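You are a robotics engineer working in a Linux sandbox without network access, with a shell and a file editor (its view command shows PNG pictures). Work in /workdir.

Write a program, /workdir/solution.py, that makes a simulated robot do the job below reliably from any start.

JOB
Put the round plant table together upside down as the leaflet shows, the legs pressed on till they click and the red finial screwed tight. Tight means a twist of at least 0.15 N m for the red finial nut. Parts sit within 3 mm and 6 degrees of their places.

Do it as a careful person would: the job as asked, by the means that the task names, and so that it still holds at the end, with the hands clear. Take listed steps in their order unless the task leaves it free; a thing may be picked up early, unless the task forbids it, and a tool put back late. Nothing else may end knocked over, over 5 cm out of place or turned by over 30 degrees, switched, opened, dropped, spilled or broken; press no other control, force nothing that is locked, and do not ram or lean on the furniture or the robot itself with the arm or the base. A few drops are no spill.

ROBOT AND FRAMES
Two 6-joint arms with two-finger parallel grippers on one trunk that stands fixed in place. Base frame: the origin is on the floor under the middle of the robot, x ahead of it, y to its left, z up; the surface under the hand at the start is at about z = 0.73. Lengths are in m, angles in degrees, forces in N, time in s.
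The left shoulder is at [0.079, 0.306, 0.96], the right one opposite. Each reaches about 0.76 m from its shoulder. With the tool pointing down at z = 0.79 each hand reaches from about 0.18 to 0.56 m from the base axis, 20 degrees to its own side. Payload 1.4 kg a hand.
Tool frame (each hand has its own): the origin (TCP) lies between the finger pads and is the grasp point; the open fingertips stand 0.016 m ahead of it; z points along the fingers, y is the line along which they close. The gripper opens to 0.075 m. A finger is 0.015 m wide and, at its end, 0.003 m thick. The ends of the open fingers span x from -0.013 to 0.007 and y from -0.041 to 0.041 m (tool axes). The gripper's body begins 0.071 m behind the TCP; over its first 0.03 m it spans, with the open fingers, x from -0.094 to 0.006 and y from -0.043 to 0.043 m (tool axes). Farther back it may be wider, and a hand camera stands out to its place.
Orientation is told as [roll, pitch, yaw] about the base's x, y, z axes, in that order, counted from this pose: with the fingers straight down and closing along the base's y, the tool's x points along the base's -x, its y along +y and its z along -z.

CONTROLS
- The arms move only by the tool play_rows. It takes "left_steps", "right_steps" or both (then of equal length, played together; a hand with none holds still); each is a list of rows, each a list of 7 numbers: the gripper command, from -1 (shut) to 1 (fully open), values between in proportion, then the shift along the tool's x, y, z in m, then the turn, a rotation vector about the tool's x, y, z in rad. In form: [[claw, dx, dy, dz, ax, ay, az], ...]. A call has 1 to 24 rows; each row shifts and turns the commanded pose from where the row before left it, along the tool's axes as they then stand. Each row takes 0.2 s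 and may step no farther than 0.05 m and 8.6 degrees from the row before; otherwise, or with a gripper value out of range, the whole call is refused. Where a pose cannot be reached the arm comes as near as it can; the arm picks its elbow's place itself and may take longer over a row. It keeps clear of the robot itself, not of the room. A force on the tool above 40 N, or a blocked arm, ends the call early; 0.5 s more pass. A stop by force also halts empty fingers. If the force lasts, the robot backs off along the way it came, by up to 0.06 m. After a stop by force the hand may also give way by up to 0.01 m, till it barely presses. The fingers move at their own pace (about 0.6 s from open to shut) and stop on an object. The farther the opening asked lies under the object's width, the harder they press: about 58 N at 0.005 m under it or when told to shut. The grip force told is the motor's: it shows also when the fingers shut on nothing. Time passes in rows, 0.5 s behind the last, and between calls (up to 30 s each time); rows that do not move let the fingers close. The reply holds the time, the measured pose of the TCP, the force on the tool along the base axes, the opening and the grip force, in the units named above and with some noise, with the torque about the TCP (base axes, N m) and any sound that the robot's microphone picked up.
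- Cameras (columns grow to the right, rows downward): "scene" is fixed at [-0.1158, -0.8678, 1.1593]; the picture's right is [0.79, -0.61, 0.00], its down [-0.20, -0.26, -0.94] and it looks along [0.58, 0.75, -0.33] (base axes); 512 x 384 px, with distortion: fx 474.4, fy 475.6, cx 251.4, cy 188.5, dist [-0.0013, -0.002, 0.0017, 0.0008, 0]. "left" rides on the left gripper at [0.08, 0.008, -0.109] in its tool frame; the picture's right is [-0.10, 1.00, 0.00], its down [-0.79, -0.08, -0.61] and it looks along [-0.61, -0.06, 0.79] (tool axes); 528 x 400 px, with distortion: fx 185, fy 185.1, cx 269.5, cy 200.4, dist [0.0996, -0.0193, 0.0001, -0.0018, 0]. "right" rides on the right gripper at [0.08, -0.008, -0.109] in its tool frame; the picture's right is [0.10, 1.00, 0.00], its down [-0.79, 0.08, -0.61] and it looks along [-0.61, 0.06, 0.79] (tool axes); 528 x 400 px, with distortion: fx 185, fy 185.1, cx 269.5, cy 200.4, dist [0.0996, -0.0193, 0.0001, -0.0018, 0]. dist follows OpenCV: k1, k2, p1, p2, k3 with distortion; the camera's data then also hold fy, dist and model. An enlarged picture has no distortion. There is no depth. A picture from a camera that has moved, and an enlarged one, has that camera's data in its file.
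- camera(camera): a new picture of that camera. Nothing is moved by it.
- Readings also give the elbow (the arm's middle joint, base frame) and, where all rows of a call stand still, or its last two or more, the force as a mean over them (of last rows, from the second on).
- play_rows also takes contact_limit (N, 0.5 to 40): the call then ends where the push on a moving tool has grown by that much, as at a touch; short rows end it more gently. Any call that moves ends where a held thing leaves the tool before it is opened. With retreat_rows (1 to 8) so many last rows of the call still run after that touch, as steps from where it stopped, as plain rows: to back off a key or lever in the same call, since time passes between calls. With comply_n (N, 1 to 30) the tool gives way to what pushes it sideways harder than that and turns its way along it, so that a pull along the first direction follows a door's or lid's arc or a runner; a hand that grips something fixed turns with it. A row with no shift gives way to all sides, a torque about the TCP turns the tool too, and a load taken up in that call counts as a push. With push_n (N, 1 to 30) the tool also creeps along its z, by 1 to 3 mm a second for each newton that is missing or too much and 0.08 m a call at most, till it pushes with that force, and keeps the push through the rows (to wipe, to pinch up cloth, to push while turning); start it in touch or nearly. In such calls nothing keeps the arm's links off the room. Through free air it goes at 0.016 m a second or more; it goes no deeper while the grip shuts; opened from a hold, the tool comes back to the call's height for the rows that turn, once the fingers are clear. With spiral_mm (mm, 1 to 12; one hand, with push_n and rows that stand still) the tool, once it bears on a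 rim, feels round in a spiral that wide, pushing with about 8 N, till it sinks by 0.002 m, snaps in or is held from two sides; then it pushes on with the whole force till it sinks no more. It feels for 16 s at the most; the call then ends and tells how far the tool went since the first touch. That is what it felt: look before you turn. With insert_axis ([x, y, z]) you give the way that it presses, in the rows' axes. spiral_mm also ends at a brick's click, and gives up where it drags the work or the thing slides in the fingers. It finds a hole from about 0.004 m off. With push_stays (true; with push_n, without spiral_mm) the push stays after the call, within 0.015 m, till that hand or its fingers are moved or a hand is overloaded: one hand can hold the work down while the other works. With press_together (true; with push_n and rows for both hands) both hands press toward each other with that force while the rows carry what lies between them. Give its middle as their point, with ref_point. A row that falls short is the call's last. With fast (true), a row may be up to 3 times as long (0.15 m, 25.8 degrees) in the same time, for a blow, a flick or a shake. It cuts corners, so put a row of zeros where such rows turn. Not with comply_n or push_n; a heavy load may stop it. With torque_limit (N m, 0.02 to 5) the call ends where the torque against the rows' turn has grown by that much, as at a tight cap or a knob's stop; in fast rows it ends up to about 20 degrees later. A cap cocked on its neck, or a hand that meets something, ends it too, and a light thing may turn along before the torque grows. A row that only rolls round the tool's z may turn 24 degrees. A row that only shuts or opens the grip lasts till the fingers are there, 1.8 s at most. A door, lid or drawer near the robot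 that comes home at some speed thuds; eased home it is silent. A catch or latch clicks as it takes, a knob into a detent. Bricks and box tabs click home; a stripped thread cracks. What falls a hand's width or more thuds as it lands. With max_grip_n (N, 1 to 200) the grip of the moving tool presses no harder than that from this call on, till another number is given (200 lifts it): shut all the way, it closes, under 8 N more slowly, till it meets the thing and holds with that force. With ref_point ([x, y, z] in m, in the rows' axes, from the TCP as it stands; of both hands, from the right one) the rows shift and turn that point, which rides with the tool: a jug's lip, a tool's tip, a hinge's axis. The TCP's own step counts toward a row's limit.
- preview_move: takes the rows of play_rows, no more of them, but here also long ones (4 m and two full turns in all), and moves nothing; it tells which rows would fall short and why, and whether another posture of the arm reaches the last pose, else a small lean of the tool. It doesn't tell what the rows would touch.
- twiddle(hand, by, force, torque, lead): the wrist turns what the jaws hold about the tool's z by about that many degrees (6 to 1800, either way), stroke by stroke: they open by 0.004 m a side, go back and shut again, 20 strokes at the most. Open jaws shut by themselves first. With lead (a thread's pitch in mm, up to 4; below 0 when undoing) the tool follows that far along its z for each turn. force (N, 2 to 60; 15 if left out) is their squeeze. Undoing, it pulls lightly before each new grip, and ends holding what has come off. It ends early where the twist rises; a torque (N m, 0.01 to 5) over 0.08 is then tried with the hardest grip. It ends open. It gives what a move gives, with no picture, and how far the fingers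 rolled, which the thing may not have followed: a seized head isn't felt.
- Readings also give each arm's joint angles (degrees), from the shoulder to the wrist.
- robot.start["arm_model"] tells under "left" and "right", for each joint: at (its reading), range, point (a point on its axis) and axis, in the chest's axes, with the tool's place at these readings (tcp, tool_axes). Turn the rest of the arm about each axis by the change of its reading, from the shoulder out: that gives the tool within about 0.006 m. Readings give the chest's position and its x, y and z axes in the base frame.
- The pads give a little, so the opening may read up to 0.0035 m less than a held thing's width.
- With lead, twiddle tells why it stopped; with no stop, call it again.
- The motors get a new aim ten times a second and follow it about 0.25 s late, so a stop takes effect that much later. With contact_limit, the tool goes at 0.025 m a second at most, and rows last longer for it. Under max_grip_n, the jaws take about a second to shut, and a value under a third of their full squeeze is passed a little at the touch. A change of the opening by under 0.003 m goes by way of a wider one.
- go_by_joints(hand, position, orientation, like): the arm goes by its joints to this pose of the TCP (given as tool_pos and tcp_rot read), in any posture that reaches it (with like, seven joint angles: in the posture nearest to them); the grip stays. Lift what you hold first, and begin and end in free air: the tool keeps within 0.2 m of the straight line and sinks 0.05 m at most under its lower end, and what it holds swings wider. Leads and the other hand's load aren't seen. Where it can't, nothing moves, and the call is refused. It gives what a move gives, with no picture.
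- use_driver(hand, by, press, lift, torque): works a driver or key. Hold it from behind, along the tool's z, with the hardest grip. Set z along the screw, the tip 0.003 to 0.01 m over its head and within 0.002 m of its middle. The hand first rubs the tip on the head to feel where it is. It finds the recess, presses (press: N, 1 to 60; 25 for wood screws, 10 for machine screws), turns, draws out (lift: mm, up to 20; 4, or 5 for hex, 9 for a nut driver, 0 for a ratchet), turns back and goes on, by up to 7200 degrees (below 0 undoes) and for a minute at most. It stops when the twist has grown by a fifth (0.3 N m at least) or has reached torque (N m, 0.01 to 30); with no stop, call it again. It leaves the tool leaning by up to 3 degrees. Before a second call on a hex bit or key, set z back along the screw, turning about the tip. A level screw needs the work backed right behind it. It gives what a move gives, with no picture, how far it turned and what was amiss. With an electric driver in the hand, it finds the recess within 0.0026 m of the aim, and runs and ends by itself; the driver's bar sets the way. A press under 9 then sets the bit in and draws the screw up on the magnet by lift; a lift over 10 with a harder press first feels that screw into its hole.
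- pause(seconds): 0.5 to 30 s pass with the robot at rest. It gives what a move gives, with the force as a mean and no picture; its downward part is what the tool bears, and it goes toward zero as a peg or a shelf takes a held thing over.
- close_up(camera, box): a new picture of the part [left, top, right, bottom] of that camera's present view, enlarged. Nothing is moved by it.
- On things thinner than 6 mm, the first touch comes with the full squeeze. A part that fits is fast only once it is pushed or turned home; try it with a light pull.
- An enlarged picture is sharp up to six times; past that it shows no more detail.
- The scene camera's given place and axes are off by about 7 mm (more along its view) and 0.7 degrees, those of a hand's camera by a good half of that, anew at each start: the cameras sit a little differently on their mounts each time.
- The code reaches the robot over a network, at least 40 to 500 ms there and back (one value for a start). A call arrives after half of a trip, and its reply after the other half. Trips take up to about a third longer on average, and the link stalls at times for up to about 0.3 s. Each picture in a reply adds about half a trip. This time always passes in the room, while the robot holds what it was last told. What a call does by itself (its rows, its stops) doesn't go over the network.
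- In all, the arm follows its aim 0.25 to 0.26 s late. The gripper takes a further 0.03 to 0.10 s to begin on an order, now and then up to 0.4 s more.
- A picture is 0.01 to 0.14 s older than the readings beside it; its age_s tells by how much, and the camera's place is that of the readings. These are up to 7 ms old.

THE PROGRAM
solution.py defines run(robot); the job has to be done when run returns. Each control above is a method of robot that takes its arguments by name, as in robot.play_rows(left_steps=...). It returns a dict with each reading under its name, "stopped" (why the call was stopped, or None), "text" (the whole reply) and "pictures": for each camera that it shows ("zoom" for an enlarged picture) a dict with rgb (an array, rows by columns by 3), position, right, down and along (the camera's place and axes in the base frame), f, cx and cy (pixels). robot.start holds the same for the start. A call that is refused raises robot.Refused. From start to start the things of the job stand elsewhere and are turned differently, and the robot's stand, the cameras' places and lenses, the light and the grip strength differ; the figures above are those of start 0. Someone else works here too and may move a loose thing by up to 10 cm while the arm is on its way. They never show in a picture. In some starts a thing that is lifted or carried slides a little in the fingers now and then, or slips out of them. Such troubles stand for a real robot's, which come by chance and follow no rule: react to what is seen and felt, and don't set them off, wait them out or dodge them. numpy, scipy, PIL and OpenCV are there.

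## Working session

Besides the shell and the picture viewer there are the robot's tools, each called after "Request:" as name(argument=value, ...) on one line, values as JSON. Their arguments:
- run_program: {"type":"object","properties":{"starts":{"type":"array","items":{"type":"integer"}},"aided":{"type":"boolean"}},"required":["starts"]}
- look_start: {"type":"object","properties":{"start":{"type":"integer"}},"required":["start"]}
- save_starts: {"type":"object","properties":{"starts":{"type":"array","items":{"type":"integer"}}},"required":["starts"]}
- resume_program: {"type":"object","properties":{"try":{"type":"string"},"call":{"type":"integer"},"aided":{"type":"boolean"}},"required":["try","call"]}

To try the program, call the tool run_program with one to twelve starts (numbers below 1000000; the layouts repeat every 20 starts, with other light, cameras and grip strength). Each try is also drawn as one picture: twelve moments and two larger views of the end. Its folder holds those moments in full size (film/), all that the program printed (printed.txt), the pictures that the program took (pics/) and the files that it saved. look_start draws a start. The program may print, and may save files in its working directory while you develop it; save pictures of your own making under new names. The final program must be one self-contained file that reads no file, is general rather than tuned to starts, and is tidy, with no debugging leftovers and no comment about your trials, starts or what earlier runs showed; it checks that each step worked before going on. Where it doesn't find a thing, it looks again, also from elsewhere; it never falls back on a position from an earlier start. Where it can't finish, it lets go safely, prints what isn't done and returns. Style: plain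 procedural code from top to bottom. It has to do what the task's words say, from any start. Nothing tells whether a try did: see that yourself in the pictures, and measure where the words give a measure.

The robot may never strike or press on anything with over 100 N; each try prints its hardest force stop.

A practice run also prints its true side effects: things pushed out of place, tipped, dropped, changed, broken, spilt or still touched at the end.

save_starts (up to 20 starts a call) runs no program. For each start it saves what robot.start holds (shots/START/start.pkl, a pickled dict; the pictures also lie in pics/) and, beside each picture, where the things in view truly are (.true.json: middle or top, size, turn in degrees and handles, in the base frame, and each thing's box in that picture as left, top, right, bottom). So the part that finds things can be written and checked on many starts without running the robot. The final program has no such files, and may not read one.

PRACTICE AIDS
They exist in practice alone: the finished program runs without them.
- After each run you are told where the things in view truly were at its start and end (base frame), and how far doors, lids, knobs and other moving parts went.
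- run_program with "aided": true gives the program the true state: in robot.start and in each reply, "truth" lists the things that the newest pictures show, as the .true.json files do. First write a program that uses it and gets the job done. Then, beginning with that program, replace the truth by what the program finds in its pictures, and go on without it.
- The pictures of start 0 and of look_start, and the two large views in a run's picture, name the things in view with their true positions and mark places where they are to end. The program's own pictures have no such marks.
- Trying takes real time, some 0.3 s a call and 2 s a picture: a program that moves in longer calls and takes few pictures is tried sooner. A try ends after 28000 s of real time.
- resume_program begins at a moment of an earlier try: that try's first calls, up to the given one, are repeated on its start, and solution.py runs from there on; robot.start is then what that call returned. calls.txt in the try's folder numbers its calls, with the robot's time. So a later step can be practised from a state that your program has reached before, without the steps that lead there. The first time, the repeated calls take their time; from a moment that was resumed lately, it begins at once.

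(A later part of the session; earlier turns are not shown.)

```bash
cd /workdir && cat src/i_work.py
```

```text
# --------------------------------------------------------------------------------------------- taking and leaving parts

# How far a held part commonly shifts and turns in the fingers, along the tool's axes.
CREEP = np.array([1, 0.4, 1]) * MM, np.array([0.7, 2, 0.7]) * DEG


def park(world, arm):
    """Takes an arm out of the way, to its own side."""
    goal = np.array([55 * arm['side'], 0, 10, 80, 0, 0]) * DEG
    if length(goal - arm['angles']) > 5 * DEG:
        travel(world, arm, goal)


def held_part(arm):
    return dict(arm['held'], T=hand_pose(arm) @ arm['grip'])


def measure_grip(world, arm, view, shift, tilt):
    """Measures how the held part sits between the fingers.

    Since it was last known it has likely moved by no more than shift and tilt; a farther slide needs plainer evidence.
    """
    hand, part = hand_pose(arm), held_part(arm)
    small, axes = part['kind'] in SMALL, np.kron(np.eye(2), hand[:3, :3])
    pivot = pose(middle_of(part) if small else apply(hand, PINCH), hand[:3, :3])
    bare, fits = dict(view, hands=hand_bodies(hand, arm['opening'])), []
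    # How large a small part looks tells too little of how far off it is.
    ray = unit(pivot[:3, 3] - view['T'][:3, 3])
    rolled = [(3, way * lean) for lean in range(50, 180, 25) for way in (-1, 1) if small]
    for widening, lean in [(1, 0), (3, 0), (3, -12), (3, 12), (4, -25), (4, 25)] + rolled:
        information = axes @ spread(shift * [widening, 1, widening], tilt * widening) @ axes.T
        information[:3, :3] += small * np.outer(ray, ray) / (0.18 * max(shift) * widening) ** 2
        steps = search_steps(resolution(view, pivot[:3, 3]) * widening * (max(shift) + max(tilt) * 0.04) / MM)
        guess = dict(part, T=pivot @ pose(rotation=turn(lean * DEG * Y)) @ inverse(pivot) @ part['T'])
        fit = fit_pose([bare], [guess], scenery(world), pivot, information, steps[:1] + steps)
        fit = judge(world, [bare], {**part, **fit, 'T': fit['T'] @ inverse(pivot) @ guess['T']}, scenery(world))
        slid, swung = length(twist_between(pivot, fit['T'] @ inverse(part['T']) @ pivot).reshape(2, 3))
        doubt = min(0.07, 6 * slid + 0.3 * swung) + (15 if small else 4) * slid + 0.04 * swung
        fits.append(dict(fit, merit=fit['merit'] - 0.15 * fit['holes'] - doubt))
        if max(fit['share'] - fit['spill'] for fit in fits) > (0.87 if len(fits) < 6 else 0.8) and len(fits) <= 6:
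            break
    best = max(fits, key=lambda fit: fit['merit'])
    note('grip', twist_between(np.eye(4), inverse(pivot) @ best['T'] @ inverse(part['T']) @ pivot), best['share'], [f['merit'] for f in fits], best['count'], arm['opening'] / MM)  # DEV
    keep(world, 'grip', bare, part=part, best=best, hand=hand, opening=arm['opening'], shift=shift, tilt=tilt)  # DEV
    if best['share'] > 0.4:
        arm['grip'] = inverse(hand) @ best['T']


def reachable(arm, T, way):
    """A tool's pose, shifted by as much of this way as the arm can reach."""
    for share in (1, 0.85, 0.7, 0.55, 0.4, 0.2):
        if room_in_joints(posture_for(arm, shifted(T, share * way))) > 0:
            return shifted(T, share * way)
    return T


def back_off(world, arm, way):
    glide(world, arm, reachable(arm, hand_pose(arm), way))


def let_go(world, arm, opening):
    """Eases the arm, opens the fingers and draws them back."""
    if arm['held']:
        arm['held']['T'], arm['held'] = held_part(arm)['T'], None
    ease(world, arm, opening)
    back_off(world, arm, -STAND_OFF * hand_pose(arm)[:3, 2])


def approach(world, arm, part, step):
    """Brings the fingers just short of a loose part; tells the tool's pose, or None if it lies otherwise than planned."""
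    before, kind = part['T'], part['kind']
    park(world, other_arm(world, arm))
    world['tried'].append(step['tool'])
    travel(world, arm, reach(arm, step['tool'] @ pose(-STAND_OFF * Z)), step['opening'])
    observe(world, arm)
    if not examine(world, arm, part) or part['kind'] != kind:
        review(world, part)
        raise Setback('the %s is not seen where it was' % kind)
    if kind in ROUND:
        part['T'] = pose(part['T'][:3, 3], swing(before[:3, 2], part['T'][:3, 2]) @ before[:3, :3])
    tool = part['T'] @ inverse(before) @ step['tool']
    change = twist_between(step['tool'], tool)
    if length(change[:3]) > 0.008 or length(change[3:]) > 6 * DEG or room_in_joints(posture_for(arm, tool)) < 0:
        world['tried'].pop()
        return None
    x, y, z = apply(inverse(tool), points_of(part)).T
    short = 0.02 - z[(np.abs(x + 0.005) < 0.012) & (np.abs(y) > 0.4 * step['width'])].min(initial=-0.002)
    glide(world, arm, tool @ pose(-(short + 0.002) * Z))
    home_in(world, arm, tool @ pose(-short * Z), [PINCH], (1.6, 6), 3, tool[:3, 2] / -tool[2, 2])
    return tool


def take(world, arm, part, step):
    """Picks a loose part up, unless a close look shows that it lies otherwise than the step was planned for."""
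    tool = approach(world, arm, part, step)
    if tool is None:
        return
    # Where the pads have little purchase, the fingers go on till they rest on what is in their way.
    scant = purchase(part, tool[None], np.array([step['width']]))[0] < 45
    deep = tool @ pose(1.5 * MM * Z * (scant and room_in_joints(posture_for(arm, tool @ pose(2 * MM * Z))) > 0))
    glide(world, arm, deep @ pose(-MM * Z), pace=0.005)
    if home_in(world, arm, deep, [PINCH], (2.5, 1.8), 3) > 2.2 and hand_pose(arm)[2, 3] > deep[2, 3] - 2 * MM:
        let_go(world, arm, step['opening'])
        raise Setback('the fingers do not get down to the %s' % part['kind'])
    set_fingers(world, arm, 0)
    note('closed', arm['opening'] / MM, arm['squeeze'], twist_between(tool, hand_pose(arm)))  # DEV
    if not -5 * MM < arm['opening'] - step['width'] < 4 * MM + 0.02 * step['skew']:
        let_go(world, arm, max(step['opening'], arm['opening'] + 0.01))
        raise Setback('the fingers missed the %s' % part['kind'])
    offset = apply(inverse(hand_pose(arm)) @ tool, PINCH) - PINCH
    arm.update(held=part, grip=shifted(step['grip'], offset * [1, 0, 1]))
    world['tried'] = []
    drop_views(world)
    back_off(world, arm, LIFT * Z)
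    view = look(world, arm['name'], surroundings(held_part(arm), 0.012))
    measure_grip(world, arm, view, np.array([2, 0.7, 2]) * MM, np.array([2, 3, 2]) * DEG + 0.2 * step['skew'])
    part['ill held'] = purchase(dict(part, T=arm['grip']), np.eye(4)[None], np.array([step['width']]))[0] < 25
    note('grip purchase', purchase(dict(part, T=arm['grip']), np.eye(4)[None], np.array([step['width']]))[0], scant)  # DEV


def set_down(world, arm, T, opening):
    """Leaves the held part on the felt, at T."""
    travel(world, arm, reach(arm, shifted(T, 0.03 * Z) @ inverse(arm['grip'])))
    observe(world, arm)
    measure_grip(world, arm, look(world, arm['name'], surroundings(held_part(arm), 0.012)), *CREEP)
    tool = T @ inverse(arm['grip'])
    tool[2, 3] += max(0, BENCH_Z + BOARD_HEIGHT - apply(tool, carried_points(arm))[:, 2].min())
    glide(world, arm, shifted(tool, 0.006 * Z))
    home_in(world, arm, shifted(tool, 0.003 * Z), [PINCH], (1.5, 2), 2)
    bear(world, arm, [reach(arm, shifted(tool, height * MM * Z)) for height in (1, -1, -3)], 0, PINCH)
    let_go(world, arm, opening)
    drop_views(world)


def put_away(world, arm):
    """Leaves the held part anywhere on the bare felt, as near to a resting pose as its grip allows."""
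    opening, spots = arm['opening'] + 0.014, np.array(free_spots(world, arm['held'], 200)) @ inverse(arm['grip'])
    park(world, other_arm(world, arm))
    for tilt in sorted(np.arange(-90, 91, 10) * DEG, key=abs):
        tools = spots @ pose(rotation=turn(tilt * Y))
        tools[:, 2, 3] += BENCH_Z + BOARD_HEIGHT - spread_out(tools, carried_points(arm))[..., 2].min(1)
        tools = tools[np.isfinite(strain(arm, tools))]
        costs = strain(arm, tools) + crowding(arm, pose(2 * MM * Z) @ tools, opening, [], scenery(world))
        if np.isfinite(costs).any():
            return set_down(world, arm, tools[costs.argmin()] @ arm['grip'], opening)
    raise Setback('there is no room to put the %s down' % arm['held']['kind'])


def empty_hands(world):
    for arm in world['arms'].values():
        if arm['held']:
            put_away(world, arm)


def get_hold_of(world, part, goal):
    """Gets a loose part into a hand that can take it to the goal, with as many changes of grip as that takes.

    Tells the arm, the pose that the part will have there, and how far the fingers may open there.
    """
    for _ in range(14):
        step = next_step(world, part, goal)
        if not step:
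            empty_hands(world)
            raise Setback('no grip leads the %s to its place' % part['kind'])
        arm = step['arm']
        if not arm['held']:
            take(world, arm, part, step)
        elif step['T'] is not goal:
            set_down(world, arm, step['tool'] @ arm['grip'], step['opening'])
        else:
            return arm, step['tool'] @ arm['grip'], step['opening']
    raise Setback('the %s gets no nearer to its place' % part['kind'])


def rake_in(world, stretcher, part):
    """Draws a small part that lies too far off for the fingers nearer, with the end of a stretcher."""
    spot, inward = ground_under(world, middle_of(part)), way_to_arm(world, part)
    halo = spot + ring(np.array([[8], [16], [24]]) * MM, 4 * MM, np.arange(18) * 20 * DEG).reshape(-1, 1, 3)

    def worth(stroke):
        swept = distances(without(scenery(world), part, stretcher), halo + np.linspace(0.2, 1, 9)[:, None] * stroke)
        return stroke @ unit(inward) - 0.004 * np.sum(swept < 0)

    stroke = max((turn(angle * DEG * Z) @ unit(inward) * far for angle in range(-20, 21, 10)
                  for far in (0.04, 0.065, 0.09)), key=worth)
    down = unit(-0.16 * Z - unit(stroke) * (length(inward) - GRIP_RANGE))
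    across = unit(np.cross(Z, stroke))
    edge = pose(spot - 0.03 * unit(stroke) + 7 * MM * Z, np.column_stack([down, across, np.cross(down, across)]))
    arm, T, _ = get_hold_of(world, stretcher, edge @ pose((-99 * MM, 0, -12 * MM)))
    travel(world, arm, reach(arm, shifted(T, LIFT * Z) @ inverse(arm['grip'])))
    measure_grip(world, arm, observe(world, arm), *CREEP)
    tool, tip = T @ inverse(arm['grip']), apply(arm['grip'] @ inverse(T), edge[:3, 3])
    for offset in [0.018 * Z, *np.outer((0, 0.15, 0.4, 0.7, 1.1), stroke)]:
        glide(world, arm, shifted(tool, offset), pace=0.005)
        home_in(world, arm, shifted(tool, offset), [tip], (5, 3), 3)
        note('rake', apply(hand_pose(arm), tip), middle_of(held_part(arm)), held_part(arm)['T'])  # DEV
    back_off(world, arm, LIFT * Z - 0.01 * unit(stroke))
    part['T'] = shifted(part['T'], stroke)
    drop_views(world)
    review(world, part)


# ---------------------------------------------------------------------------------------------- joining the parts

# How far each part slides on over its dowels, tenons or stud.
ENTRY = dict(rail=10 * MM, leg=16 * MM, lower=21 * MM, upper=21 * MM, nut=1 * MM, foot=9 * MM)
MOUTHS = {kind: np.array([solid['middle'] for solid in SOLIDS[kind]
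                          if solid['paint'] == PAINT['hole'] and solid['middle'][2] < MM]) for kind in KIT}


def tool_over(world, arm, place, offset):
    """The hand's pose that holds its part at this offset from a place on the table's top."""
    return shifted(world['top']['T'] @ place, offset) @ inverse(arm['grip'])


def offsets_from(world, part, place):
    """How far the mouths of a part's holes are from where they belong."""
    return apply(part['T'], MOUTHS[part['kind']]) - apply(world['top']['T'] @ place, MOUTHS[part['kind']])


def sight(world, arm, place):
    """Finds the hand, the table and the held part in one close picture of the place."""
    around = ring(0.05, np.array([[-0.01], [0.02]]), np.arange(8) * np.pi / 4).reshape(-1, 3)
    view = look(world, arm['name'], np.vstack([apply(world['top']['T'] @ place, around), points_of(held_part(arm))]))
    if locate_hand(world, arm, [view]):
        locate_top(world, view)
    measure_grip(world, arm, view, *CREEP)


def stirring(count, force):
    """Level forces that go round, grow and end, to help a part find its way and slide on."""
    return ring(np.append(np.linspace(0.3, 1, count - 2), [0, 0]) * force, 0.0, np.arange(count) * 60 * DEG)


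def press(world, arm, place, heights, forces, first=()):
    """Leads the held part through these heights over its place under these forces, and tells how high it stays."""
    postures = [*first, *(reach(arm, tool_over(world, arm, place, height * Z)) for height in heights)]
    bear(world, arm, postures, forces, arm['grip'][:3, 3])
    note('press', heights[-1] / MM, forces[-1] * MM, list(offsets_from(world, held_part(arm), place)), arm['force'] * MM)  # DEV
    return offsets_from(world, held_part(arm), place)[:, 2].max()


def start_on(world, arm, place, aside):
    """Lines the held part up just over its dowels and dips it onto them; tells how high it then is."""
    kind, spot = arm['held']['kind'], (world['top']['T'] @ place)[:3, 3]
    entry, shoulder = ENTRY[kind], np.eye(6)[1]
    # A leg comes down outside its corner, since the rails' ends leave it next to no room.
    outside = (kind == 'leg') * 0.11 * (spot - world['top']['T'][:3, 3]) * [1, 1, 0]
    for above in (22, 8) if kind == 'leg' else (8,):
        tool = reachable(arm, tool_over(world, arm, place, (entry + above * MM) * Z), outside)
        glide(world, arm, tool)
    home_in(world, arm, shifted(tool, -MM * Z), apply(arm['grip'], MOUTHS[kind]), (4, 4), 3)
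    sight(world, arm, place)
    # The dip is the shoulder's alone, which makes its way certain.
    motion = jacobian(joint_frames(arm, arm['angles']), spot + entry * Z)[:3] @ shoulder
    way = motion / -motion[2]
    home_in(world, arm, tool_over(world, arm, place, aside + (entry - 0.5 * MM) * Z - 4 * MM * way),
            apply(arm['grip'], MOUTHS[kind]), (0.7, 3), 7, way)
    gap = offsets_from(world, held_part(arm), place)[:, 2].max() - entry
    dip = [arm['angles'] + shoulder * depth / -motion[2] for depth in np.linspace(0.3, 1, 3) * (gap + 3.5 * MM)]
    return press(world, arm, place, entry - np.array([5, 6]) * MM, np.array([0, 0, 0, 0, 0, -1])[:, None] * Z, dip + dip[-1:])


def press_home(world, arm, place, height):
    """Presses the held part down from this height, harder if need be; tells if it has clicked or is seen to sit."""
    part = arm['held']
    height = press(world, arm, place, np.array([2, 1, 0, 0, 0]) * height / 3, np.array([1, 2, 3, 5, 5])[:, None] * -Z)
    for force in (7, 10):
        if 'clicked' in part if part['kind'] == 'leg' else height < 0.5 * MM:
            break
        height = press(world, arm, place, [0] * 10, stirring(10, 2) - force * Z)
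    if part['kind'] == 'leg':
        return 'clicked' in part
    ease(world, arm)
    sight(world, arm, place)
    note('final', part['kind'], list(offsets_from(world, held_part(arm), place)))  # DEV
    return length(offsets_from(world, held_part(arm), place) + 0.7 * MM * Z).max() < 2.8 * MM


def seat(world, arm, place, aside):
    """One try at putting the held part on its dowels or tenons and pressing it home; tells if it then sits."""
    entry = ENTRY[arm['held']['kind']]
    height = start_on(world, arm, place, aside)
    if abs(height - entry) < 3.5 * MM:
        height = press(world, arm, place, [entry - 4 * MM] * 14, stirring(14, 2.2) - Z)
    for _ in range(2):
        if height > entry - 3.5 * MM:
            break
        if press_home(world, arm, place, height):
            return True
        height = offsets_from(world, held_part(arm), place)[:, 2].max()
    return False


def mount(world, arm, place):
    """Joins the held part to the table, aiming a little aside each time if it does not go on."""
    part = arm['held']
    away = unit((middle_of(held_part(arm)) - (hand_pose(arm) @ arm['mount'])[:3, 3]) * [1, 1, 0])
    for farther, across in np.array([(0, 0), (0, 0), (1.6, 0), (-1.6, 0), (0, 1.2), (0, -1.2), (3, 0), (-3, 0)]) * MM:
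        aside = farther * away + across * np.cross(Z, away)
        try:
            if (start_nut if part['kind'] == 'nut' else seat)(world, arm, place, aside):
                return
        except Stop:
            if 'clicked' in part:
                return
    back_off(world, arm, LIFT * Z)
    part['ill held'] = part['kind'] != 'leg' or part['tries'] > 2
    raise Setback('the %s does not go on' % part['kind'])


def inspect(world, arm, newest):
    """Checks in a close picture that a part sits in its place, and its neighbours too; what doesn't is loose again."""
    view = look(world, arm['name'], surroundings(newest, 0.05))
    if not locate_hand(world, arm, [view]):
        return
    locate_top(world, view)
    for part in landmarks(world)[2:]:
        if 'clicked' in part or 'turned' in part or distances([newest], points_of(part)).min() > 0.01:
            continue
        seated = fit_part(world, [view], part, spread(0.6 * MM, DEG), 0.002, without(scenery(world), part))
        note('confirm', part['kind'], part is newest, list(offsets_from(world, seated, part['place'])), seated['share'], seated['seen'])  # DEV
        keep(world, 'confirm', view, part=dict(part), best=seated) if part is newest else None  # DEV
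        if seated['seen'] > 0.4 and seated['share'] < 0.7:
            free = measure_part(world, view, part)
            if free['share'] > max(0.7, seated['share'] + 0.2) and length(offsets_from(world, free, part['place'])).max() > 3 * MM:
                print('The %s is not in its place.' % part['kind'])
                part.update(free)
                del part['place']
            elif has_gone(world, view, part):
                forget(world, part)


# -------------------------------------------------------------------------------------------------- the finial nut

THREAD = 6 * MM
PITCH = 1 * MM
TIGHT = 0.15
NUT_OPENING = 41 * MM


def spun(T, angle):
    """T turned clockwise about its own upright axis."""
    return T @ pose(rotation=turn(-angle * Z))


def stroke_for(world, arm, T, grip):
    """The pose from which the hand can turn a nut at T farthest with this grip, and how far that is."""
    starts = np.array([spun(T, angle) for angle in np.arange(0, 360, 15) * DEG])
    usable = strain(arm, starts @ inverse(grip)) < 1.0
    usable[usable] = np.isfinite(crowding(arm, starts[usable] @ inverse(grip), NUT_OPENING, [make_body('nut', T)], scenery(world)))
    runs = [len(list(itertools.takewhile(bool, np.roll(usable, -first)[:13]))) for first in range(24)]
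    first = max(range(24), key=lambda first: runs[first] + 0.5 * usable[first - 1] + 0.4 * usable[(first + 13) % 24])
    return starts[first], (runs[first] - 1) * 15 * DEG


def arc(arm, T, first, last):
    """The postures that lead the hand round a nut at T, between these angles."""
    angles = np.linspace(first, last, 2 + int(abs(last - first) / (15.5 * DEG)))
    return [reach(arm, spun(T, angle) @ inverse(arm['grip'])) for angle in angles[1:]]


def wind(world, arm, T, first, last, push, **options):
    """Turns the nut at T between these angles, unless the move is stopped; tells the angle reached."""
    try:
        bear(world, arm, arc(arm, T, first, last), -push * Z, arm['grip'][:3, 3], pace=0.045, **options)
    except Stop:
        return (first + last) / 2 + twist_between(hand_pose(arm) @ arm['grip'], spun(T, (first + last) / 2))[5]
    return last


def twist_felt(arm, T):
    return arm['torque'][2] + np.cross(hand_pose(arm)[:3, 3] - T[:3, 3], arm['force'])[2]


def start_nut(world, arm, place, aside):
    """One try at starting the held nut on its stud; tells if it then holds against a light push to either side."""
    if start_on(world, arm, place, aside) > ENTRY['nut'] + 3 * MM:
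        return False
    T, span = stroke_for(world, arm, world['top']['T'] @ place, arm['grip'])
    wind(world, arm, T, 0, span, 3, torque_limit=0.3)
    posture, ends = arm['angles'], []
    for way in (1, -1):
        bear(world, arm, [posture] * 3, way * 1.5 * hand_pose(arm)[:3, 1], arm['grip'][:3, 3])
        ends.append(middle_of(held_part(arm)))
    note('final nut play', ends[0] - ends[1])  # DEV
    if length(ends[0] - ends[1]) < 5.5 * MM:
        bear(world, arm, [posture] * 3, 0, arm['grip'][:3, 3])
        return True
    follow(world, arm, arc(arm, shifted(T, 3 * MM * Z), span, 0))
    return False


def grip_nut(world, arm, T):
    home_in(world, arm, T @ inverse(arm['grip']), [PINCH], (2, 2), 2)
    set_fingers(world, arm, 0)
    if not 21 * MM < arm['opening'] < 27 * MM:
        let_go(world, arm, NUT_OPENING)
        raise Setback('the fingers missed the nut')


def go_to_nut(world, T):
    """Brings the hand that can turn a nut at T farthest over it; tells the arm and its stroke."""
    grips = grips_on('nut')[0]
    grips = inverse(grips[np.isclose(spread_out(grips, PINCH[None])[:, 0, 2], 10.5 * MM) & (grips[:, 2, 2] < -0.75)])
    offers = [(arm, grip, *stroke_for(world, arm, T, grip)) for arm in world['arms'].values() for grip in grips]
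    arm, grip, T, span = max(offers, key=lambda offer: offer[3] - offer[1][2, 2] - length(hand_pose(offer[0])[:3, 3] - T[:3, 3]))
    note('stroke', arm['name'], span / DEG, grip)  # DEV
    if span <= 0:
        raise Setback('no hand can turn the nut')
    park(world, other_arm(world, arm))
    travel(world, arm, reach(arm, T @ inverse(grip) @ pose(-0.04 * Z)), NUT_OPENING)
    locate_top(world, observe(world, arm))
    arm['grip'] = grip
    return arm, T[:3, :3], span


def tighten(world, nut):
    """Screws the started nut down stroke by stroke; once it binds, by small steps till the twist is well past tight."""
    down = shifted(places_for('nut')[0], -THREAD * Z)
    arm, start, span = go_to_nut(world, world['top']['T'] @ down)
    glide(world, arm, pose(nut['T'][:3, 3], start) @ inverse(arm['grip']))
    # While the nut runs free, the twist that is felt is only the friction of the thread and of the joints.
    running, rises, angle, binds = nut.setdefault('running', [0.1]), [], 0, False
    while nut.setdefault('turned', 0) < 1.5 * 2 * np.pi * THREAD / PITCH:
        T = pose(nut['T'][:3, 3], start)
        if angle > span - 4 * DEG:
            ease(world, arm, NUT_OPENING)
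            follow(world, arm, arc(arm, shifted(T, 2 * MM * Z), angle, 0), pace=0.045)
            angle = 0
        if arm['claw'] > -1:
            grip_nut(world, arm, T)
        before = angle
        if binds:
            # Bearing down keeps the table from turning along.
            angle = wind(world, arm, T, angle, angle + 4 * DEG, 7)
            rises.append(twist_felt(arm, T) - np.median(running))
            binds = len(rises) < 3 or max(rises[-3:]) > TIGHT / 2
        else:
            angle = wind(world, arm, T, angle, span, 4, torque_limit=0.25)
            running, rises = running + [twist_felt(arm, T)] * int(angle == span), []
            binds = angle != span
        note('wind', angle / DEG, twist_felt(arm, T), inverse(T) @ hand_pose(arm) @ arm['grip'])  # DEV
        nut.update(turned=nut['turned'] + max(angle - before, 4 * DEG), running=running)
        nut['place'] = shifted(down, max(THREAD - PITCH * nut['turned'] / (2 * np.pi), 0) * Z)
        set_top(world, world['top']['T'])
        if len(rises) > 8 or sum(rises[-2:]) / 2 > 1.5 * TIGHT:
            break
    let_go(world, arm, NUT_OPENING)
    view = look(world, arm['name'], surroundings(nut, 0.04))
    locate_hand(world, arm, [view])
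    locate_top(world, view)
    fit = fit_part(world, [view], nut, spread((0.5 * MM, 0.5 * MM, 2 * MM), DEG), 0.004, without(scenery(world), nut))
    note('final tight', rises, nut['turned'] / DEG, offsets_from(world, fit, down)[0], fit['share'])  # DEV
    keep(world, 'confirm', view, part=dict(nut), best=fit)  # DEV
    if sum(rises[-2:]) / 2 < TIGHT or offsets_from(world, fit, down)[0, 2] > 2 * MM:
        raise Setback('the nut is not down and tight')
    nut['tight'] = True


# --------------------------------------------------------------------------------------------------- the whole job

def install(world, part):
    """Brings a loose part to its place and joins it to the table."""
    place = next_place(world, part)
    goal = world['top']['T'] @ place
    arm, T, opening = get_hold_of(world, part, goal)
    if part['kind'] == 'nut':
        T = stroke_for(world, arm, goal, arm['grip'])[0]
    place = level_pose(place @ inverse(goal) @ T, place[2, 3])
    world['tried'].append(T @ inverse(arm['grip']))
    travel(world, arm, reach(arm, tool_over(world, arm, place, LIFT * Z)))
    locate_top(world, observe(world, arm))
    mount(world, arm, place)
    part.update(place=place, T=world['top']['T'] @ place)
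    arm['held'], world['tried'] = None, []
    let_go(world, arm, opening)
    inspect(world, arm, part)


def still_to_do(world):
    """The steps that are left, in the leaflet's order: kinds of parts to put on, and the tightening."""
    built = [part['kind'] for part in world['parts'] if 'place' in part]
    built += ['tightening' for part in world['parts'] if 'tight' in part]
    order = ('rail', 'leg', 'lower', 'upper', 'nut', 'tightening', 'foot')
    return [kind for kind in order for _ in range(KIT.get(kind, 1) - built.count(kind))]


def choose_part(world, kind):
    """The part to go on with: one that is in hand, else the handiest of this kind that has given the least trouble."""
    for arm in world['arms'].values():
        if arm['held']:
            return arm['held']
    if missing_kinds(world):
        search(world, [kind])
    parts = [part for part in loose_parts(world) if part['kind'] == kind]
    if not parts:
        raise Setback('no %s is to be seen' % kind)
    return min(parts, key=lambda part: part.get('tries', 0) + length(way_to_arm(world, part)))


def out_of_reach(world):
    return [part for part in loose_parts(world) if part['kind'] in SMALL and length(way_to_arm(world, part)) > GRIP_RANGE]


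def advance(world, kind):
    """One go at the next step. While there is a stretcher left to rake with, parts out of reach are seen to first."""
    if kind == 'tightening':
        note('===== tighten')  # DEV
        return tighten(world, next(part for part in world['parts'] if part['kind'] == 'nut'))
    part = choose_part(world, kind)
    note('=====', part['kind'], part['T'])  # DEV
    part['tries'] = part.get('tries', 0) + 1
    if part['kind'] in TWINS and part['tries'] <= 2:
        for other in out_of_reach(world):
            review(world, other)
        if out_of_reach(world):
            return rake_in(world, part, out_of_reach(world)[0])
    return install(world, part)


def assemble(world):
    """Works through the steps; after a setback it tries again, till too many have come without any headway."""
    setbacks, fewest = 0, len(still_to_do(world))
    while still_to_do(world) and setbacks < 7:
        try:
            checkpoint(world)  # DEV
            advance(world, still_to_do(world)[0])
        except (Setback, world['robot'].Refused) as setback:
            print('Setback:', setback)
            note('SETBACK', setback)  # DEV
        left = len(still_to_do(world))
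        setbacks, fewest = (setbacks + 1) * (left >= fewest), min(left, fewest)


def clear_hands(world):
    """Puts down what is still held and takes both arms away from the work."""
    with suppress(Setback):
        empty_hands(world)
    for arm in world['arms'].values():
        with suppress(Setback):
            park(world, arm)
```

```bash
cd /workdir && cat src/f_find.py src/h_watch.py
```

```text
# -------------------------------------------------------------------------------------------- finding the loose parts

# Each material's colours lie on a line from its darkest to its brightest shade. An end of it is given as the logs of
# brightness, of red over green and of green over blue, where the table's top has TOP_COLOUR; the last number is the scatter.
TONES = dict(bench=((4.2, 0.225, 0.235), (5.5, 0.145, 0.155), 0.018), felt=((3.8, 0.03, 0.02), (5.3, 0, 0), 0.025),
             hand=((2.6, 0.125, 0.07), (5.6, 0.06, 0), 0.03), pine=((3.8, 0.3, 0.46), (5.4, 0.185, 0.225), 0.027),
             beech=((4.3, 0.31, 0.31), (5.4, 0.2, 0.17), 0.02), cherry=((4.0, 0.52, 0.46), (5.3, 0.34, 0.23), 0.038),
             walnut=((3.0, 0.45, 0.36), (4.85, 0.175, 0.05), 0.037), red=((3.1, 0.98, 0.39), (4.9, 0.66, 0.14), 0.07))
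TOP_COLOUR = np.array([209, 167, 135])

AREA = np.array([(-0.25, -0.54), (0.39, 0.58)])
LOOSE = spread((6 * MM, 6 * MM, 3 * MM), (7 * DEG, 7 * DEG, 10 * DEG))


def colour_balance(world, view):
    """The gains that take out a camera's brightness and colour cast, learnt when it first sees the table's top."""
    if view['camera'] not in world['gains']:
        rings = ring(np.array([[0.03], [0.07], [0.1]]), 0.016, np.arange(0, 360, 12) * DEG)
        points = apply(world['top']['T'], rings.reshape(-1, 3))
        points = points[in_sight(view, points, scenery(world))]
        if len(points) < 30:
            return world['gains'].get('scene', np.ones(3))
        world['gains'][view['camera']] = TOP_COLOUR / np.median(sample(view, project(view, points)[None])[0], axis=0)
    return world['gains'][view['camera']]


def material_maps(world, view):
    """For each material, a map from -1 to 1 of whether a pixel shows it; 0 where the robot or the leaflet is."""
    if 'maps' not in view:
        logs = np.log(cv2.GaussianBlur(view['rgb'], (0, 0), 0.7) * np.float32(colour_balance(world, view)) + 8)
        level, likely = logs.mean(-1), {}
        for name, (dark, bright, scatter) in TONES.items():
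            nearest = level.clip(dark[0], bright[0])
            a, b = (logs[..., k - 1] - logs[..., k] - dark[k] - (nearest - dark[0]) / (bright[0] - dark[0])
                    * (bright[k] - dark[k]) for k in (1, 2))
            variance = scatter ** 2 + 1.5 * np.exp(-2 * level)
            squares = ((a + b) ** 2 / 6 + (a - b) ** 2) / variance + ((level - nearest) / 0.1) ** 2
            likely[name] = (1 + squares / 8) ** -5 / variance
        pixels = np.stack(np.meshgrid(*[np.arange(1.5, size, 4) for size in view['size']]), -1)
        eye, rays = view['T'][:3, 3], pixel_rays(view, pixels)
        clear = cast(view['hands'] + world['fixtures'], eye, rays.reshape(-1, 3))[3].reshape(pixels.shape[:2]) < 0
        lands = eye + rays * ((eye[2] - BENCH_Z - 0.02) / np.maximum(-rays[..., 2:], 0.01))
        beyond = np.any(np.abs(apply(inverse(world['board']['T']), lands)[..., :2] - AREA.mean(0)) > np.ptp(AREA, axis=0) / 2, -1)
        clear, beyond = (cv2.resize(np.float32(mask), level.shape[::-1]) for mask in (clear, beyond))
        view['maps'] = {name: (2 * likely[name] / (sum(likely.values()) + 0.3) - 1) * clear
                        for name in set(MATERIALS.values())}
        # The floor has the colour of walnut: patches that lie mostly beyond the work area tell nothing.
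        _, patches = cv2.connectedComponents(np.uint8(view['maps']['walnut'] > 0))
        floor = np.bincount(patches.ravel(), beyond.ravel()) > 0.5 * np.bincount(patches.ravel())
        view['maps']['walnut'][floor[patches] & (patches > 0)] = 0
    return view['maps']


def unexplained(world, view, material, bodies):
    """A view's map of a material, blank where these bodies account for it or may hide it."""
    shown = material_maps(world, view)[material].copy()
    for body in bodies:
        alike = MATERIALS.get(body['kind'], 'beech') == material
        if alike or body is not world['top']:
            outline = cv2.convexHull(project(view, points_of(body)).clip(-999, 1999).round().astype(np.int32))
            covered = cv2.dilate(cv2.fillConvexPoly(np.zeros(shown.shape, np.uint8), outline, 1), np.ones((3, 3)))
            shown[(covered > 0) & ((shown < 0) | alike)] = 0
    return shown


def read_map(view, shown, pixels):
    columns, rows = np.moveaxis(pixels.round().clip(0, view['size'] - 1).astype(int), -1, 0)
    return shown[rows, columns] * in_frame(view, pixels)


def ground_under(world, points):
    """The points, set down on the bench, the board or the table's top."""
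    local = apply(inverse(world['board']['T']), points)[..., :2]
    heights = BENCH_Z + BOARD_HEIGHT * np.all(np.abs(local) < (0.15, 0.4), -1) + 16 * MM * (length(local) < 0.115)
    return points * [1, 1, 0] + heights[..., None] * Z


def bench_grid(world, spacing):
    """Points on the board and on the bench round it."""
    grid = np.meshgrid(np.arange(*AREA[:, 0], spacing), np.arange(*AREA[:, 1], spacing), [0])
    return ground_under(world, apply(world['board']['T'], np.stack(grid, -1).reshape(-1, 3)))


def shown_area(view, T, kind):
    """About how large a part looks from a camera, in square metres, for one pose or many."""
    size = np.ptp(POINTS[kind], axis=0)
    way = unit(np.einsum('...ji,...j->...i', T[..., :3, :3], T[..., :3, 3] - view['T'][:3, 3]))
    if kind in ROUND:
        way = np.stack([length(way[..., :2]), 0 * way[..., 1], 0.8 * way[..., 2]], -1)
    return np.abs(way) @ (size.prod() / size)


def colour_gain(views, maps, kind, poses, count=40):
    """For each pose of a part, how much of its colour it would explain in the views, less where it is not shown."""
    few = POINTS[kind][np.random.default_rng(0).permutation(len(POINTS[kind]))[:count]]
    points = spread_out(poses, MIDDLES[kind] + (0.75 if kind in SMALL else 0.92) * (few - MIDDLES[kind]))
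    return sum(np.maximum(read_map(view, shown, project(view, points)).mean(1), -0.5) * shown_area(view, poses, kind)
               * np.minimum(resolution(view, poses[:, :3, 3]), 1.0) for view, shown in zip(views, maps))


def propose_poses(views, maps, grid, kind, stance):
    """Poses in which a part, resting on the grid in this stance, would cover its own colour in the views."""
    up, raised = stance
    flat = shifted(resting_pose(kind, up, 0), raised * MM * Z)
    count = 1 if kind in ROUND and up[2] else int(length(apply(flat, POINTS[kind])[:, :2]).max() / 0.0025)
    yaws = np.arange(count * (2 if kind == 'leg' and not up[2] else 1)) * np.pi / count
    middles = grid + apply(flat, MIDDLES[kind])
    shown = [read_map(view, cv2.dilate(shown, np.ones((3, 3))), project(view, middles)) for view, shown in zip(views, maps)]
    spots = grid[np.sum(shown, 0) > 0.3]
    poses = np.tile(np.array([pose(rotation=turn(yaw * Z)) @ flat for yaw in yaws]), (len(spots), 1, 1))
    poses[:, :3, 3] += np.repeat(spots, len(yaws), 0)
    for probes, kept in ((8, 8000), (40, 1200), (120, 1200)):
        gain = colour_gain(views, maps, kind, poses, probes)
        poses = poses[np.argsort(-gain)[:min(kept, np.sum(gain > 0))]]
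    return poses


def hole_support(views, part, others):
    """Above zero where the holes that should show in this pose stand out from the wood, below zero where they don't."""
    total, rings = 0.0, ring(np.array([[0.35], [0.55], [0.75], [1.5]]), 0.0, np.arange(12) * 30 * DEG)
    for view, solid in itertools.product(views, part['solids']):
        if solid['paint'] == PAINT['hole']:
            points, eye = apply(part['T'], solid['middle'] + solid['radii'][1] * rings), view['T'][:3, 3]
            pixels, (depth, _, paint, _) = project(view, points), cast([part] + others + view['hands'], eye, unit(points[1] - eye))
            if np.all((paint == PAINT['hole']) & (depth > length(points[1] - eye) - MM) & in_frame(view, pixels)):
                *inside, around = np.log(sample(view, pixels).mean(-1).clip(0) + 5)
                contrast = np.minimum(np.abs(np.mean(inside, 0) - around), np.abs(np.mean(inside, 0) - np.median(around)))
                width = length(pixels[-1] - pixels[-1].mean(0)).min()
                total += np.clip((np.mean(contrast ** 2) ** 0.5 - 0.11) / 0.06, -1, 1) * np.clip((width - 1.5) / 3, 0, 1)
    return total


def may_be_twin(world, part):
    """Whether a part is one of the stretchers, and both are still loose."""
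    return part['kind'] in TWINS and not any(other['kind'] in TWINS for other in landmarks(world))


def stud_support(world, view, part, others):
    """Above zero where brass gleams at a stretcher's middle just if it should in this pose, else below zero."""
    spot = apply(part['T'], 12.5 * MM * Z)
    if not may_be_twin(world, part) or not in_sight(view, spot[None], others)[0]:
        return 0.0
    disc = spot + ring(np.sqrt(np.arange(2, 64, 4))[:, None] * MM, 0.0, np.arange(24) * 15 * DEG) @ view['T'][:3, :3].T
    colours = sample(view, project(view, disc)).clip(0, 255)
    brass = (np.log(colours * colour_balance(world, view) + 8) @ [-1, 2, -1] > 0.2) | (colours.min(-1) > 225)
    due = -1 if part['kind'] == 'upper' else 1 if part['T'][:3, 2] @ unit(view['T'][:3, 3] - spot) > -0.3 else -0.5
    return due * np.clip(brass.mean() / 0.04 - 1, -1, 1) * np.clip(resolution(view, spot) - 0.5, 0, 1)


def judge(world, views, part, others):
    """Marks a fitted part: how much of it is in sight, whether its colour fills it, and ends at its outline."""
    material, middle = MATERIALS[part['kind']], middle_of(part)
    inner, filled, spilt = middle + 0.85 * (points_of(part) - middle), [[0]], [[0]]
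    for view in views:
        filled.append(read_map(view, material_maps(world, view)[material], project(view, inner[in_sight(view, inner, others)])))
        edges = visible_edges(view, [part], others + view['hands'], 4)
        shown = unexplained(world, view, material, [body for body in others if body.get('kind') in POINTS])
        own = np.isin(edges['paint'], [solid['paint'] for solid in part['solids']]) @ [1, -1]
        beside = edges['pixels'] + own[:, None] * edges['normals'] * (2 + 2 * resolution(view, middle))
        spilt.append(read_map(view, shown, beside[own != 0]) > 0.3)
    part.update(seen=max(map(len, filled)) / len(inner), colour=np.concatenate(filled).mean(),
                spill=np.concatenate(spilt).mean(), holes=hole_support(views, part, others))
    part['merit'] = (part['share'] + 0.3 * (part['creases'] + part['colour']) - part['spill'] + 0.25 * part['holes']
                     + 0.04 * is_flat(part) + 0.04 * (material == 'cherry') * part['T'][2, 2]
                     + 0.4 * sum(stud_support(world, view, part, others) for view in views))
    coloured = part['colour'] > 0 or material == 'beech' and part['share'] > 0.72 and part['count'] > 60
    part['good'] = part['share'] - part['spill'] > 0.55 and part['count'] > 6 and coloured and part['seen'] > 0.35
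    return part


def fit_part(world, views, part, information, reach, others):
    """A copy of the part with its pose fitted to the views, from within reach (m) of where it is thought to be."""
    centre = pose(MIDDLES[part['kind']])
    views = [view for view in views if in_frame(view, project(view, points_of(part))).any()]
    steps = search_steps(reach / MM * max([resolution(view, middle_of(part)) for view in views], default=0))
    fit = fit_pose(views, [part], others, part['T'] @ centre, information, steps[:1] + steps)
    return judge(world, views, make_body(part['kind'], fit['T'] @ inverse(centre), share=fit['share'], count=fit['count'],
                                         creases=fit['creases']), others)


def settled(part, others):
    """The pose in which a part comes to rest on what is under it, if its middle stays over the same spot."""
    middle, R, skin = middle_of(part), part['T'][:3, :3], SKINS[part['kind']] - MIDDLES[part['kind']]
    half = int(length(skin).max() / MM) + 2
    eye, steps = middle + 5 * Z, np.arange(-half, half + 1) * MM
    rays = unit(np.stack(np.meshgrid(steps, steps, [-5], indexing='ij'), -1).reshape(-1, 3))
    under = [dict(body, solids=[solid for solid in body['solids'] if solid['paint'] != PAINT['dowel']]) for body in others
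             if body.get('kind') in ('board', 'top') or body.get('kind') in KIT and middle_of(body)[2] < middle[2] - 6 * MM]
    ground = np.maximum(eye[2] + cast(under, eye, rays)[0] * rays[:, 2], BENCH_Z).reshape(len(steps), -1)
    # Close to a step in the ground, either height may be the right one.
    low, high, height = cv2.erode(ground / MM, np.ones((5, 5))), cv2.dilate(ground / MM, np.ones((3, 3))), middle[2] / MM
    for limit in np.array([12, 12, 12, 8, 6, 4, 2, 1]) * DEG:
        points = skin @ R.T / MM
        cells = tuple((points[:, :2].round().astype(int) + half).T)
        needed = np.clip(height + points[:, 2] - 0.3, low[cells], high[cells]) - points[:, 2]
        near = np.argsort(-needed - limit * length(points[:, :2]))[:400]
        rates = np.column_stack([np.ones(len(near)), points[near, 1], -points[near, 0]])
        height, *tilt = linprog([1, 0, 0], -rates, -needed[near], bounds=[(None, None)] + [(-limit, limit)] * 2).x
        R = turn([*tilt, 0]) @ R
        if length(tilt) < 0.3 * DEG:
            break
    return pose((*middle[:2], height * MM), R) @ pose(-MIDDLES[part['kind']])


def is_flat(part):
    return np.abs(part['T'][2, :3]).max() > np.cos(2.5 * DEG)


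def freedom(part):
    """How well the pose of a resting part is known from a rough guess; one that leans has more play than a flat one."""
    tilt = (1 if is_flat(part) else 7 if part['kind'] in ROUND else 3) * DEG
    return spread((6 * MM, 6 * MM, MM), (tilt, tilt, 10 * DEG))


def fit_resting(world, views, part, information, others):
    """Fits a part as it is guessed, and once more after letting it come to rest; the first fit has to be plainly better."""
    first = fit_part(world, views, part, information, 0.007, others)
    rested = dict(first, T=settled(first, others))
    first['merit'] -= np.interp(abs(middle_of(rested) - middle_of(first))[2], (MM, 4 * MM), (0.02, 0.12))
    return max(first, fit_part(world, views, rested, freedom(rested), 0.004, others), key=lambda fit: fit['merit'])


def missing_kinds(world):
    return [kind for kind, count in KIT.items() if sum(part['kind'] == kind for part in world['parts']) < count]


def leaning(leg):
    """Copies of a leg that lean on its peg to all sides."""
    return [dict(leg, T=pose(leg['T'][:3, 3], turn(lean))) for lean in ring(13 * DEG, 0.0, np.arange(8) * 45 * DEG)]


def find_parts(world, views):
    """Adds those missing parts that the views show, the plainest first."""
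    for at in LEG_PEGS:
        guess = make_body('leg', world['board']['T'] @ pose(np.array([*at, 9]) * MM))
        if 'leg' in missing_kinds(world) and distances(resting_parts(world), middle_of(guess)) > 0.013:
            fit = fit_part(world, views, guess, spread(2 * MM, DEG), 0.004, scenery(world))
            if not fit['good']:
                fit = max((fit_part(world, views, leg, spread(2 * MM, 5 * DEG), 0.007, scenery(world))
                           for leg in leaning(guess)), key=lambda fit: fit['merit'])
            note('peg', *[fit[k] for k in ('good', 'share', 'count', 'colour', 'spill', 'seen')])  # DEV
            world['parts'] += [dict(fit, measured=True)] * int(fit['good'])
    for material in sorted({MATERIALS[kind] for kind in missing_kinds(world)}):
        maps = [unexplained(world, view, material, resting_parts(world) + [world['top']]) for view in views]
        groups = [dict(kind=kind, poses=propose_poses(views, maps, bench_grid(world, 5 * MM), kind, stance))
                  for kind in missing_kinds(world) if MATERIALS[kind] == material for stance in STANCES[kind]]
        for _ in range(20):
            for group in groups:
                group['gain'] = colour_gain(views, maps, group['kind'], group['poses'])
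                group['middles'] = spread_out(group['poses'], MIDDLES[group['kind']][None])[:, 0]
            groups = [group for group in groups if group['kind'] in missing_kinds(world)
                      and np.any(group['gain'] > 0.07 * np.sort(np.ptp(POINTS[group['kind']], axis=0))[1:].prod())]
            if not groups:
                break
            first = max(groups, key=lambda group: group['gain'].max())
            spot, fits = first['middles'][first['gain'].argmax()], []
            for group in groups:
                gain = group['gain'] * (length(group['middles'] - spot) < 0.02) / first['gain'].max()
                if gain.max() > 0.7:
                    guess = make_body(group['kind'], group['poses'][gain.argmax()])
                    fits.append(fit_resting(world, views, guess, freedom(guess), scenery(world)))
                    group['poses'] = group['poses'][length(group['middles'] - spot) > 0.012]
            best = max(fits, key=lambda fit: fit['good'] + fit['merit'])
            refuted = any(other['kind'] == best['kind'] and length(middle_of(other) - middle_of(best)) < 0.01
                          for other in world['mistaken'])
            note('find', best['kind'], best['T'], *[best[k] for k in ('good', 'share', 'count', 'colour', 'spill', 'seen', 'holes')])  # DEV
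            if best['good'] and not refuted:
                world['parts'].append(best)
                maps = [unexplained(world, view, material, resting_parts(world) + [world['top']]) for view in views]


def find_leaflet(world, views):
    """Notes the leaflet on its easel behind the board as an obstacle; unseen, it is taken to stand at the board."""
    fits = []
    for y, x in itertools.product((0, -0.06, 0.06, -0.13, 0.13), (0.22, 0.18, 0.27)):
        T = world['board']['T'] @ pose((x, y, 0))
        fits.append(fit_pose(views, [dict(solids=LEAFLET, T=T)], scenery(world), T,
                             spread((0.03, 0.03, 0.001), (0.002, 0.002, 6 * DEG)), [24, 12, 6, 3]))
        if fits[-1]['share'] > 0.75:
            break
    best = max(fits, key=lambda fit: fit['share'])
    note('leaflet', inverse(world['board']['T']) @ best['T'], best['share'], len(fits))  # DEV
    T = best['T'] if best['share'] > 0.4 else world['board']['T'] @ pose(0.19 * X)
    world['fixtures'].append(dict(solids=EASEL, T=T, berth=2 * MM))


def sight_quality(eyes, points):
    """From 0 to 1, how well a hand's camera tells what lies at the points: near and from above is best."""
    rays = points - eyes
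    return np.clip(0.3 / length(rays), 0, 1) ** 2 * np.clip(0.3 - unit(rays)[..., 2], 0, 1)


def vantage(world, arm, points, worth):
    """The posture in which the arm's camera sees the points best, and its worth: worth(qualities) rates a view."""
    postures = world['random'].uniform((-90, -35, -50, 65, -45, -90), (90, 65, 55, 135, 45, 90), (3000, 6)) * DEG
    postures[:, 3] -= postures[:, 1] + postures[:, 2]
    postures = postures[room_in_joints(postures) > 3 * DEG]
    postures = postures[hand_pose(arm, postures)[:, 2, 3] > BENCH_Z + (0.2 if 'leg' in missing_kinds(world) else 0.1)]
    cameras = hand_pose(arm, postures) @ arm['mount']
    right, down, along = np.moveaxis(spread_out(inverse(cameras), points), -1, 0)
    framed = (np.abs(right) < along) & (down > -0.8 * along) & (down < np.clip(np.abs(right) - 0.4 * along, -0.2 * along, 0.2 * along))
    qualities = framed * (along > 0.1) * sight_quality(cameras[:, None, :3, 3], points)
    ease = 1 - 0.25 * length((postures - arm['angles']) * LEVERS)
    best = np.argsort(-worth(qualities) * ease)[:150]
    best = best[clearance(arm, postures[best], carried_points(arm, IDLE_OPENING), obstacles(world, arm)) > 0.025][:12]
    for k in best:
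        rays = points - cameras[k, :3, 3]
        qualities[k] *= cast(without(obstacles(world, arm), *world['unknown']), cameras[k, :3, 3], unit(rays))[0] > length(rays) - 0.03
    return max(((worth(qualities[k]) * ease[k], postures[k]) for k in best), key=lambda pair: pair[0], default=(0, None))


# ------------------------------------------------------------------------------------ keeping track of the loose parts

def loose_parts(world):
    return [part for part in resting_parts(world) if 'place' not in part]


def drop_views(world):
    """Discards the pictures that the search goes by, since things have moved."""
    world.update(views=[], mistaken=[])


def forget(world, part):
    """Strikes a part that is not where it was thought to be: either it has been moved, or it never was there."""
    note('forget', part['kind'], part['T'], 'measured' in part)  # DEV
    world.update(parts=without(world['parts'], part), mistaken=world['mistaken'] + [part])
    if 'measured' in part:
        drop_views(world)


def has_gone(world, view, part):
    """Whether a view plainly shows the part's place without the part."""
    inner, others = middle_of(part) + 0.7 * (points_of(part) - middle_of(part)), without(scenery(world), part)
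    seen = in_sight(view, inner, others)
    shown = read_map(view, material_maps(world, view)[MATERIALS[part['kind']]], project(view, inner[seen]))
    return (seen.mean() > 0.7 and resolution(view, middle_of(part)) > 0.5 and shown.mean() < -0.7
            and fit_part(world, [view], part, spread(3 * MM, 2 * DEG), 0.004, others)['share'] < 0.55)


def observe(world, arm):
    """Takes a picture with a hand's camera, finds the hand by it and brings the list of loose parts up to date."""
    view = look(world, arm['name'])
    if locate_hand(world, arm, [view]):
        for part in loose_parts(world):
            if has_gone(world, view, part):
                forget(world, part)
        world['views'] = world['views'][-9:] + [view]
    return view


def go_and_look(world, points, worth):
    """Observes the points from the best place that a hand's camera can get to; tells the arm, if there is one."""
    offers = [(*vantage(world, arm, points, worth), arm) for arm in world['arms'].values()]
    for value, goal, arm in sorted(offers, key=lambda offer: -offer[0]):
        with suppress(Setback):
            if value:
                travel(world, arm, goal, None if arm['held'] else IDLE_OPENING)
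                observe(world, arm)
                return arm


def tilted(part, vector):
    """A copy of the part, turned about its middle."""
    centre = pose(MIDDLES[part['kind']])
    return dict(part, T=nudged(part['T'] @ centre, np.concatenate([[0, 0, 0], vector])) @ inverse(centre))


def rivals(world, view, part, others):
    """Other poses that a part may have near its own: those that its colour suggests, and leaning ones."""
    kind, steps = part['kind'], np.arange(-45, 46, 3) * MM
    grid = ground_under(world, middle_of(part) + np.stack(np.meshgrid(steps, steps, [0]), -1).reshape(-1, 3))
    shown = unexplained(world, view, MATERIALS[kind], [body for body in others if body.get('kind') in POINTS])
    found = [make_body(kind, T) for stance in STANCES[kind] for T in propose_poses([view], [shown], grid, kind, stance)[:1]]
    if kind == 'leg':
        return found + leaning(part)
    if kind in SMALL:
        leans = [*ring(30 * DEG, 0.0, np.arange(4) * 90 * DEG), *ring(90 * DEG, 0.0, np.arange(4) * 45 * DEG)]
        return found + [tilted(first, lean) for first in found[:1] for lean in leans]
    return found + [tilted(first, lean * DEG * first['T'][:3, 0]) for first in found[:1] for lean in (-15, 15)]


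def surroundings(part, margin):
    return points_of(part) + margin * unit(points_of(part) - middle_of(part))


def measure_part(world, view, part):
    """The best fit of a resting part in a close view, from near where it is thought to be."""
    others = without(scenery(world), part)

    def likelihood(fit):
        return fit['merit'] + 0.04 * fit['T'][:3, 2] @ part['T'][:3, 2] - length(middle_of(fit) - middle_of(part))

    fits = [fit_resting(world, [view], part, freedom(part), others)]
    if fits[0]['share'] - fits[0]['spill'] < 0.88 or not fits[0]['good'] or fits[0]['seen'] < 0.95:
        for guess in [part] + rivals(world, view, part, others):
            fits += [fit_resting(world, [view], guess, information, others) for information in (freedom(guess), LOOSE)]
    best = max(fits, key=lambda fit: likelihood(fit) - 0.4 * min(fit['holes'], 0))
    # The outline alone tells neither which side is up nor one stretcher from the other.
    alike = [tilted(best, np.pi * best['T'][:3, 0])]
    if may_be_twin(world, part):
        alike += [make_body(TWINS[part['kind']], guess['T']) for guess in (best, alike[0])]
    fits += [fit_resting(world, [view], guess, freedom(guess), others) for guess in alike]
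    best = max(fits, key=likelihood)
    note('examine', part['kind'], part['T'], '->', best['kind'], best['T'], *[best[k] for k in ('good', 'share', 'count', 'colour', 'spill', 'seen', 'holes')], [f['merit'] for f in fits])  # DEV
    keep(world, 'examine', view, part=dict(part), best=best)  # DEV
    return best


def is_listed(world, part):
    return any(part is other for other in world['parts'])


def examine(world, arm, part):
    """Measures a loose part closely from where the hand stands, and tells if it is there."""
    if not is_listed(world, part):
        return False
    view = look(world, arm['name'], surroundings(part, 0.012))
    locate_hand(world, arm, [view])
    fit = measure_part(world, view, part)
    if fit['good']:
        for other in loose_parts(world):
            if other['kind'] == fit['kind'] != part['kind']:
                other.update(make_body(part['kind'], other['T']))
        part.update(fit, measured=True)
    return fit['good']


def review(world, part):
    """Measures a loose part from where a hand stands or else from where it is seen best; strikes it if it is not there."""
    points = points_of(part)[::4]

    def quality(arm):
        view = place_view(world, dict(world['lenses'][arm['name']]))
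        seen = in_sight(view, points, without(scenery(world), part))
        return sight_quality(view['T'][:3, 3], middle_of(part)) * (seen.mean() > 0.9)

    arm = max(world['arms'].values(), key=quality)
    if not is_listed(world, part) or quality(arm) > 0.4 and examine(world, arm, part):
        return
    arm = go_and_look(world, points, lambda seen: seen.mean(-1) + seen.min(-1)) or arm
    if is_listed(world, part) and not examine(world, arm, part):
        forget(world, part)


def search(world, kinds):
    """Looks the bench over from ever new places till all parts of these kinds are found or no view is worth taking."""
    cells = bench_grid(world, 0.035) + 0.012 * Z
    cells = cells[distances(world['fixtures'], cells + 0.04 * Z) > 0]
    near = np.all(np.abs(apply(inverse(world['board']['T']), cells))[:, :2] < (0.22, 0.47), 1)
    weights, known = np.where(near, 1.0, 0.25), np.zeros(len(cells))
    for _ in range(14):
        if not any(view['camera'] == 'scene' for view in world['views']):
            for arm in world['arms'].values():
                observe(world, arm)
            world['views'].append(look(world, 'scene'))
        for view in world['views']:
            if view['camera'] != 'scene':
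                known = np.maximum(known, in_sight(view, cells, scenery(world)) * sight_quality(view['T'][:3, 3], cells))
        find_parts(world, world['views'])
        unseen = [box('hand', (-200, 300), (-480, 480), (0, 166))]
        world['unknown'] = [dict(solids=unseen, T=world['board']['T'])] * ('leg' in missing_kinds(world))
        for part in [part for part in loose_parts(world) if 'measured' not in part]:
            review(world, part)
        note('search', missing_kinds(world))  # DEV
        if not set(kinds) & set(missing_kinds(world)):
            break
        if not go_and_look(world, cells, lambda seen: np.maximum(seen - 0.8 * known, 0) ** 2 @ weights):
            break
    world['unknown'] = []
    drop_views(world)
```

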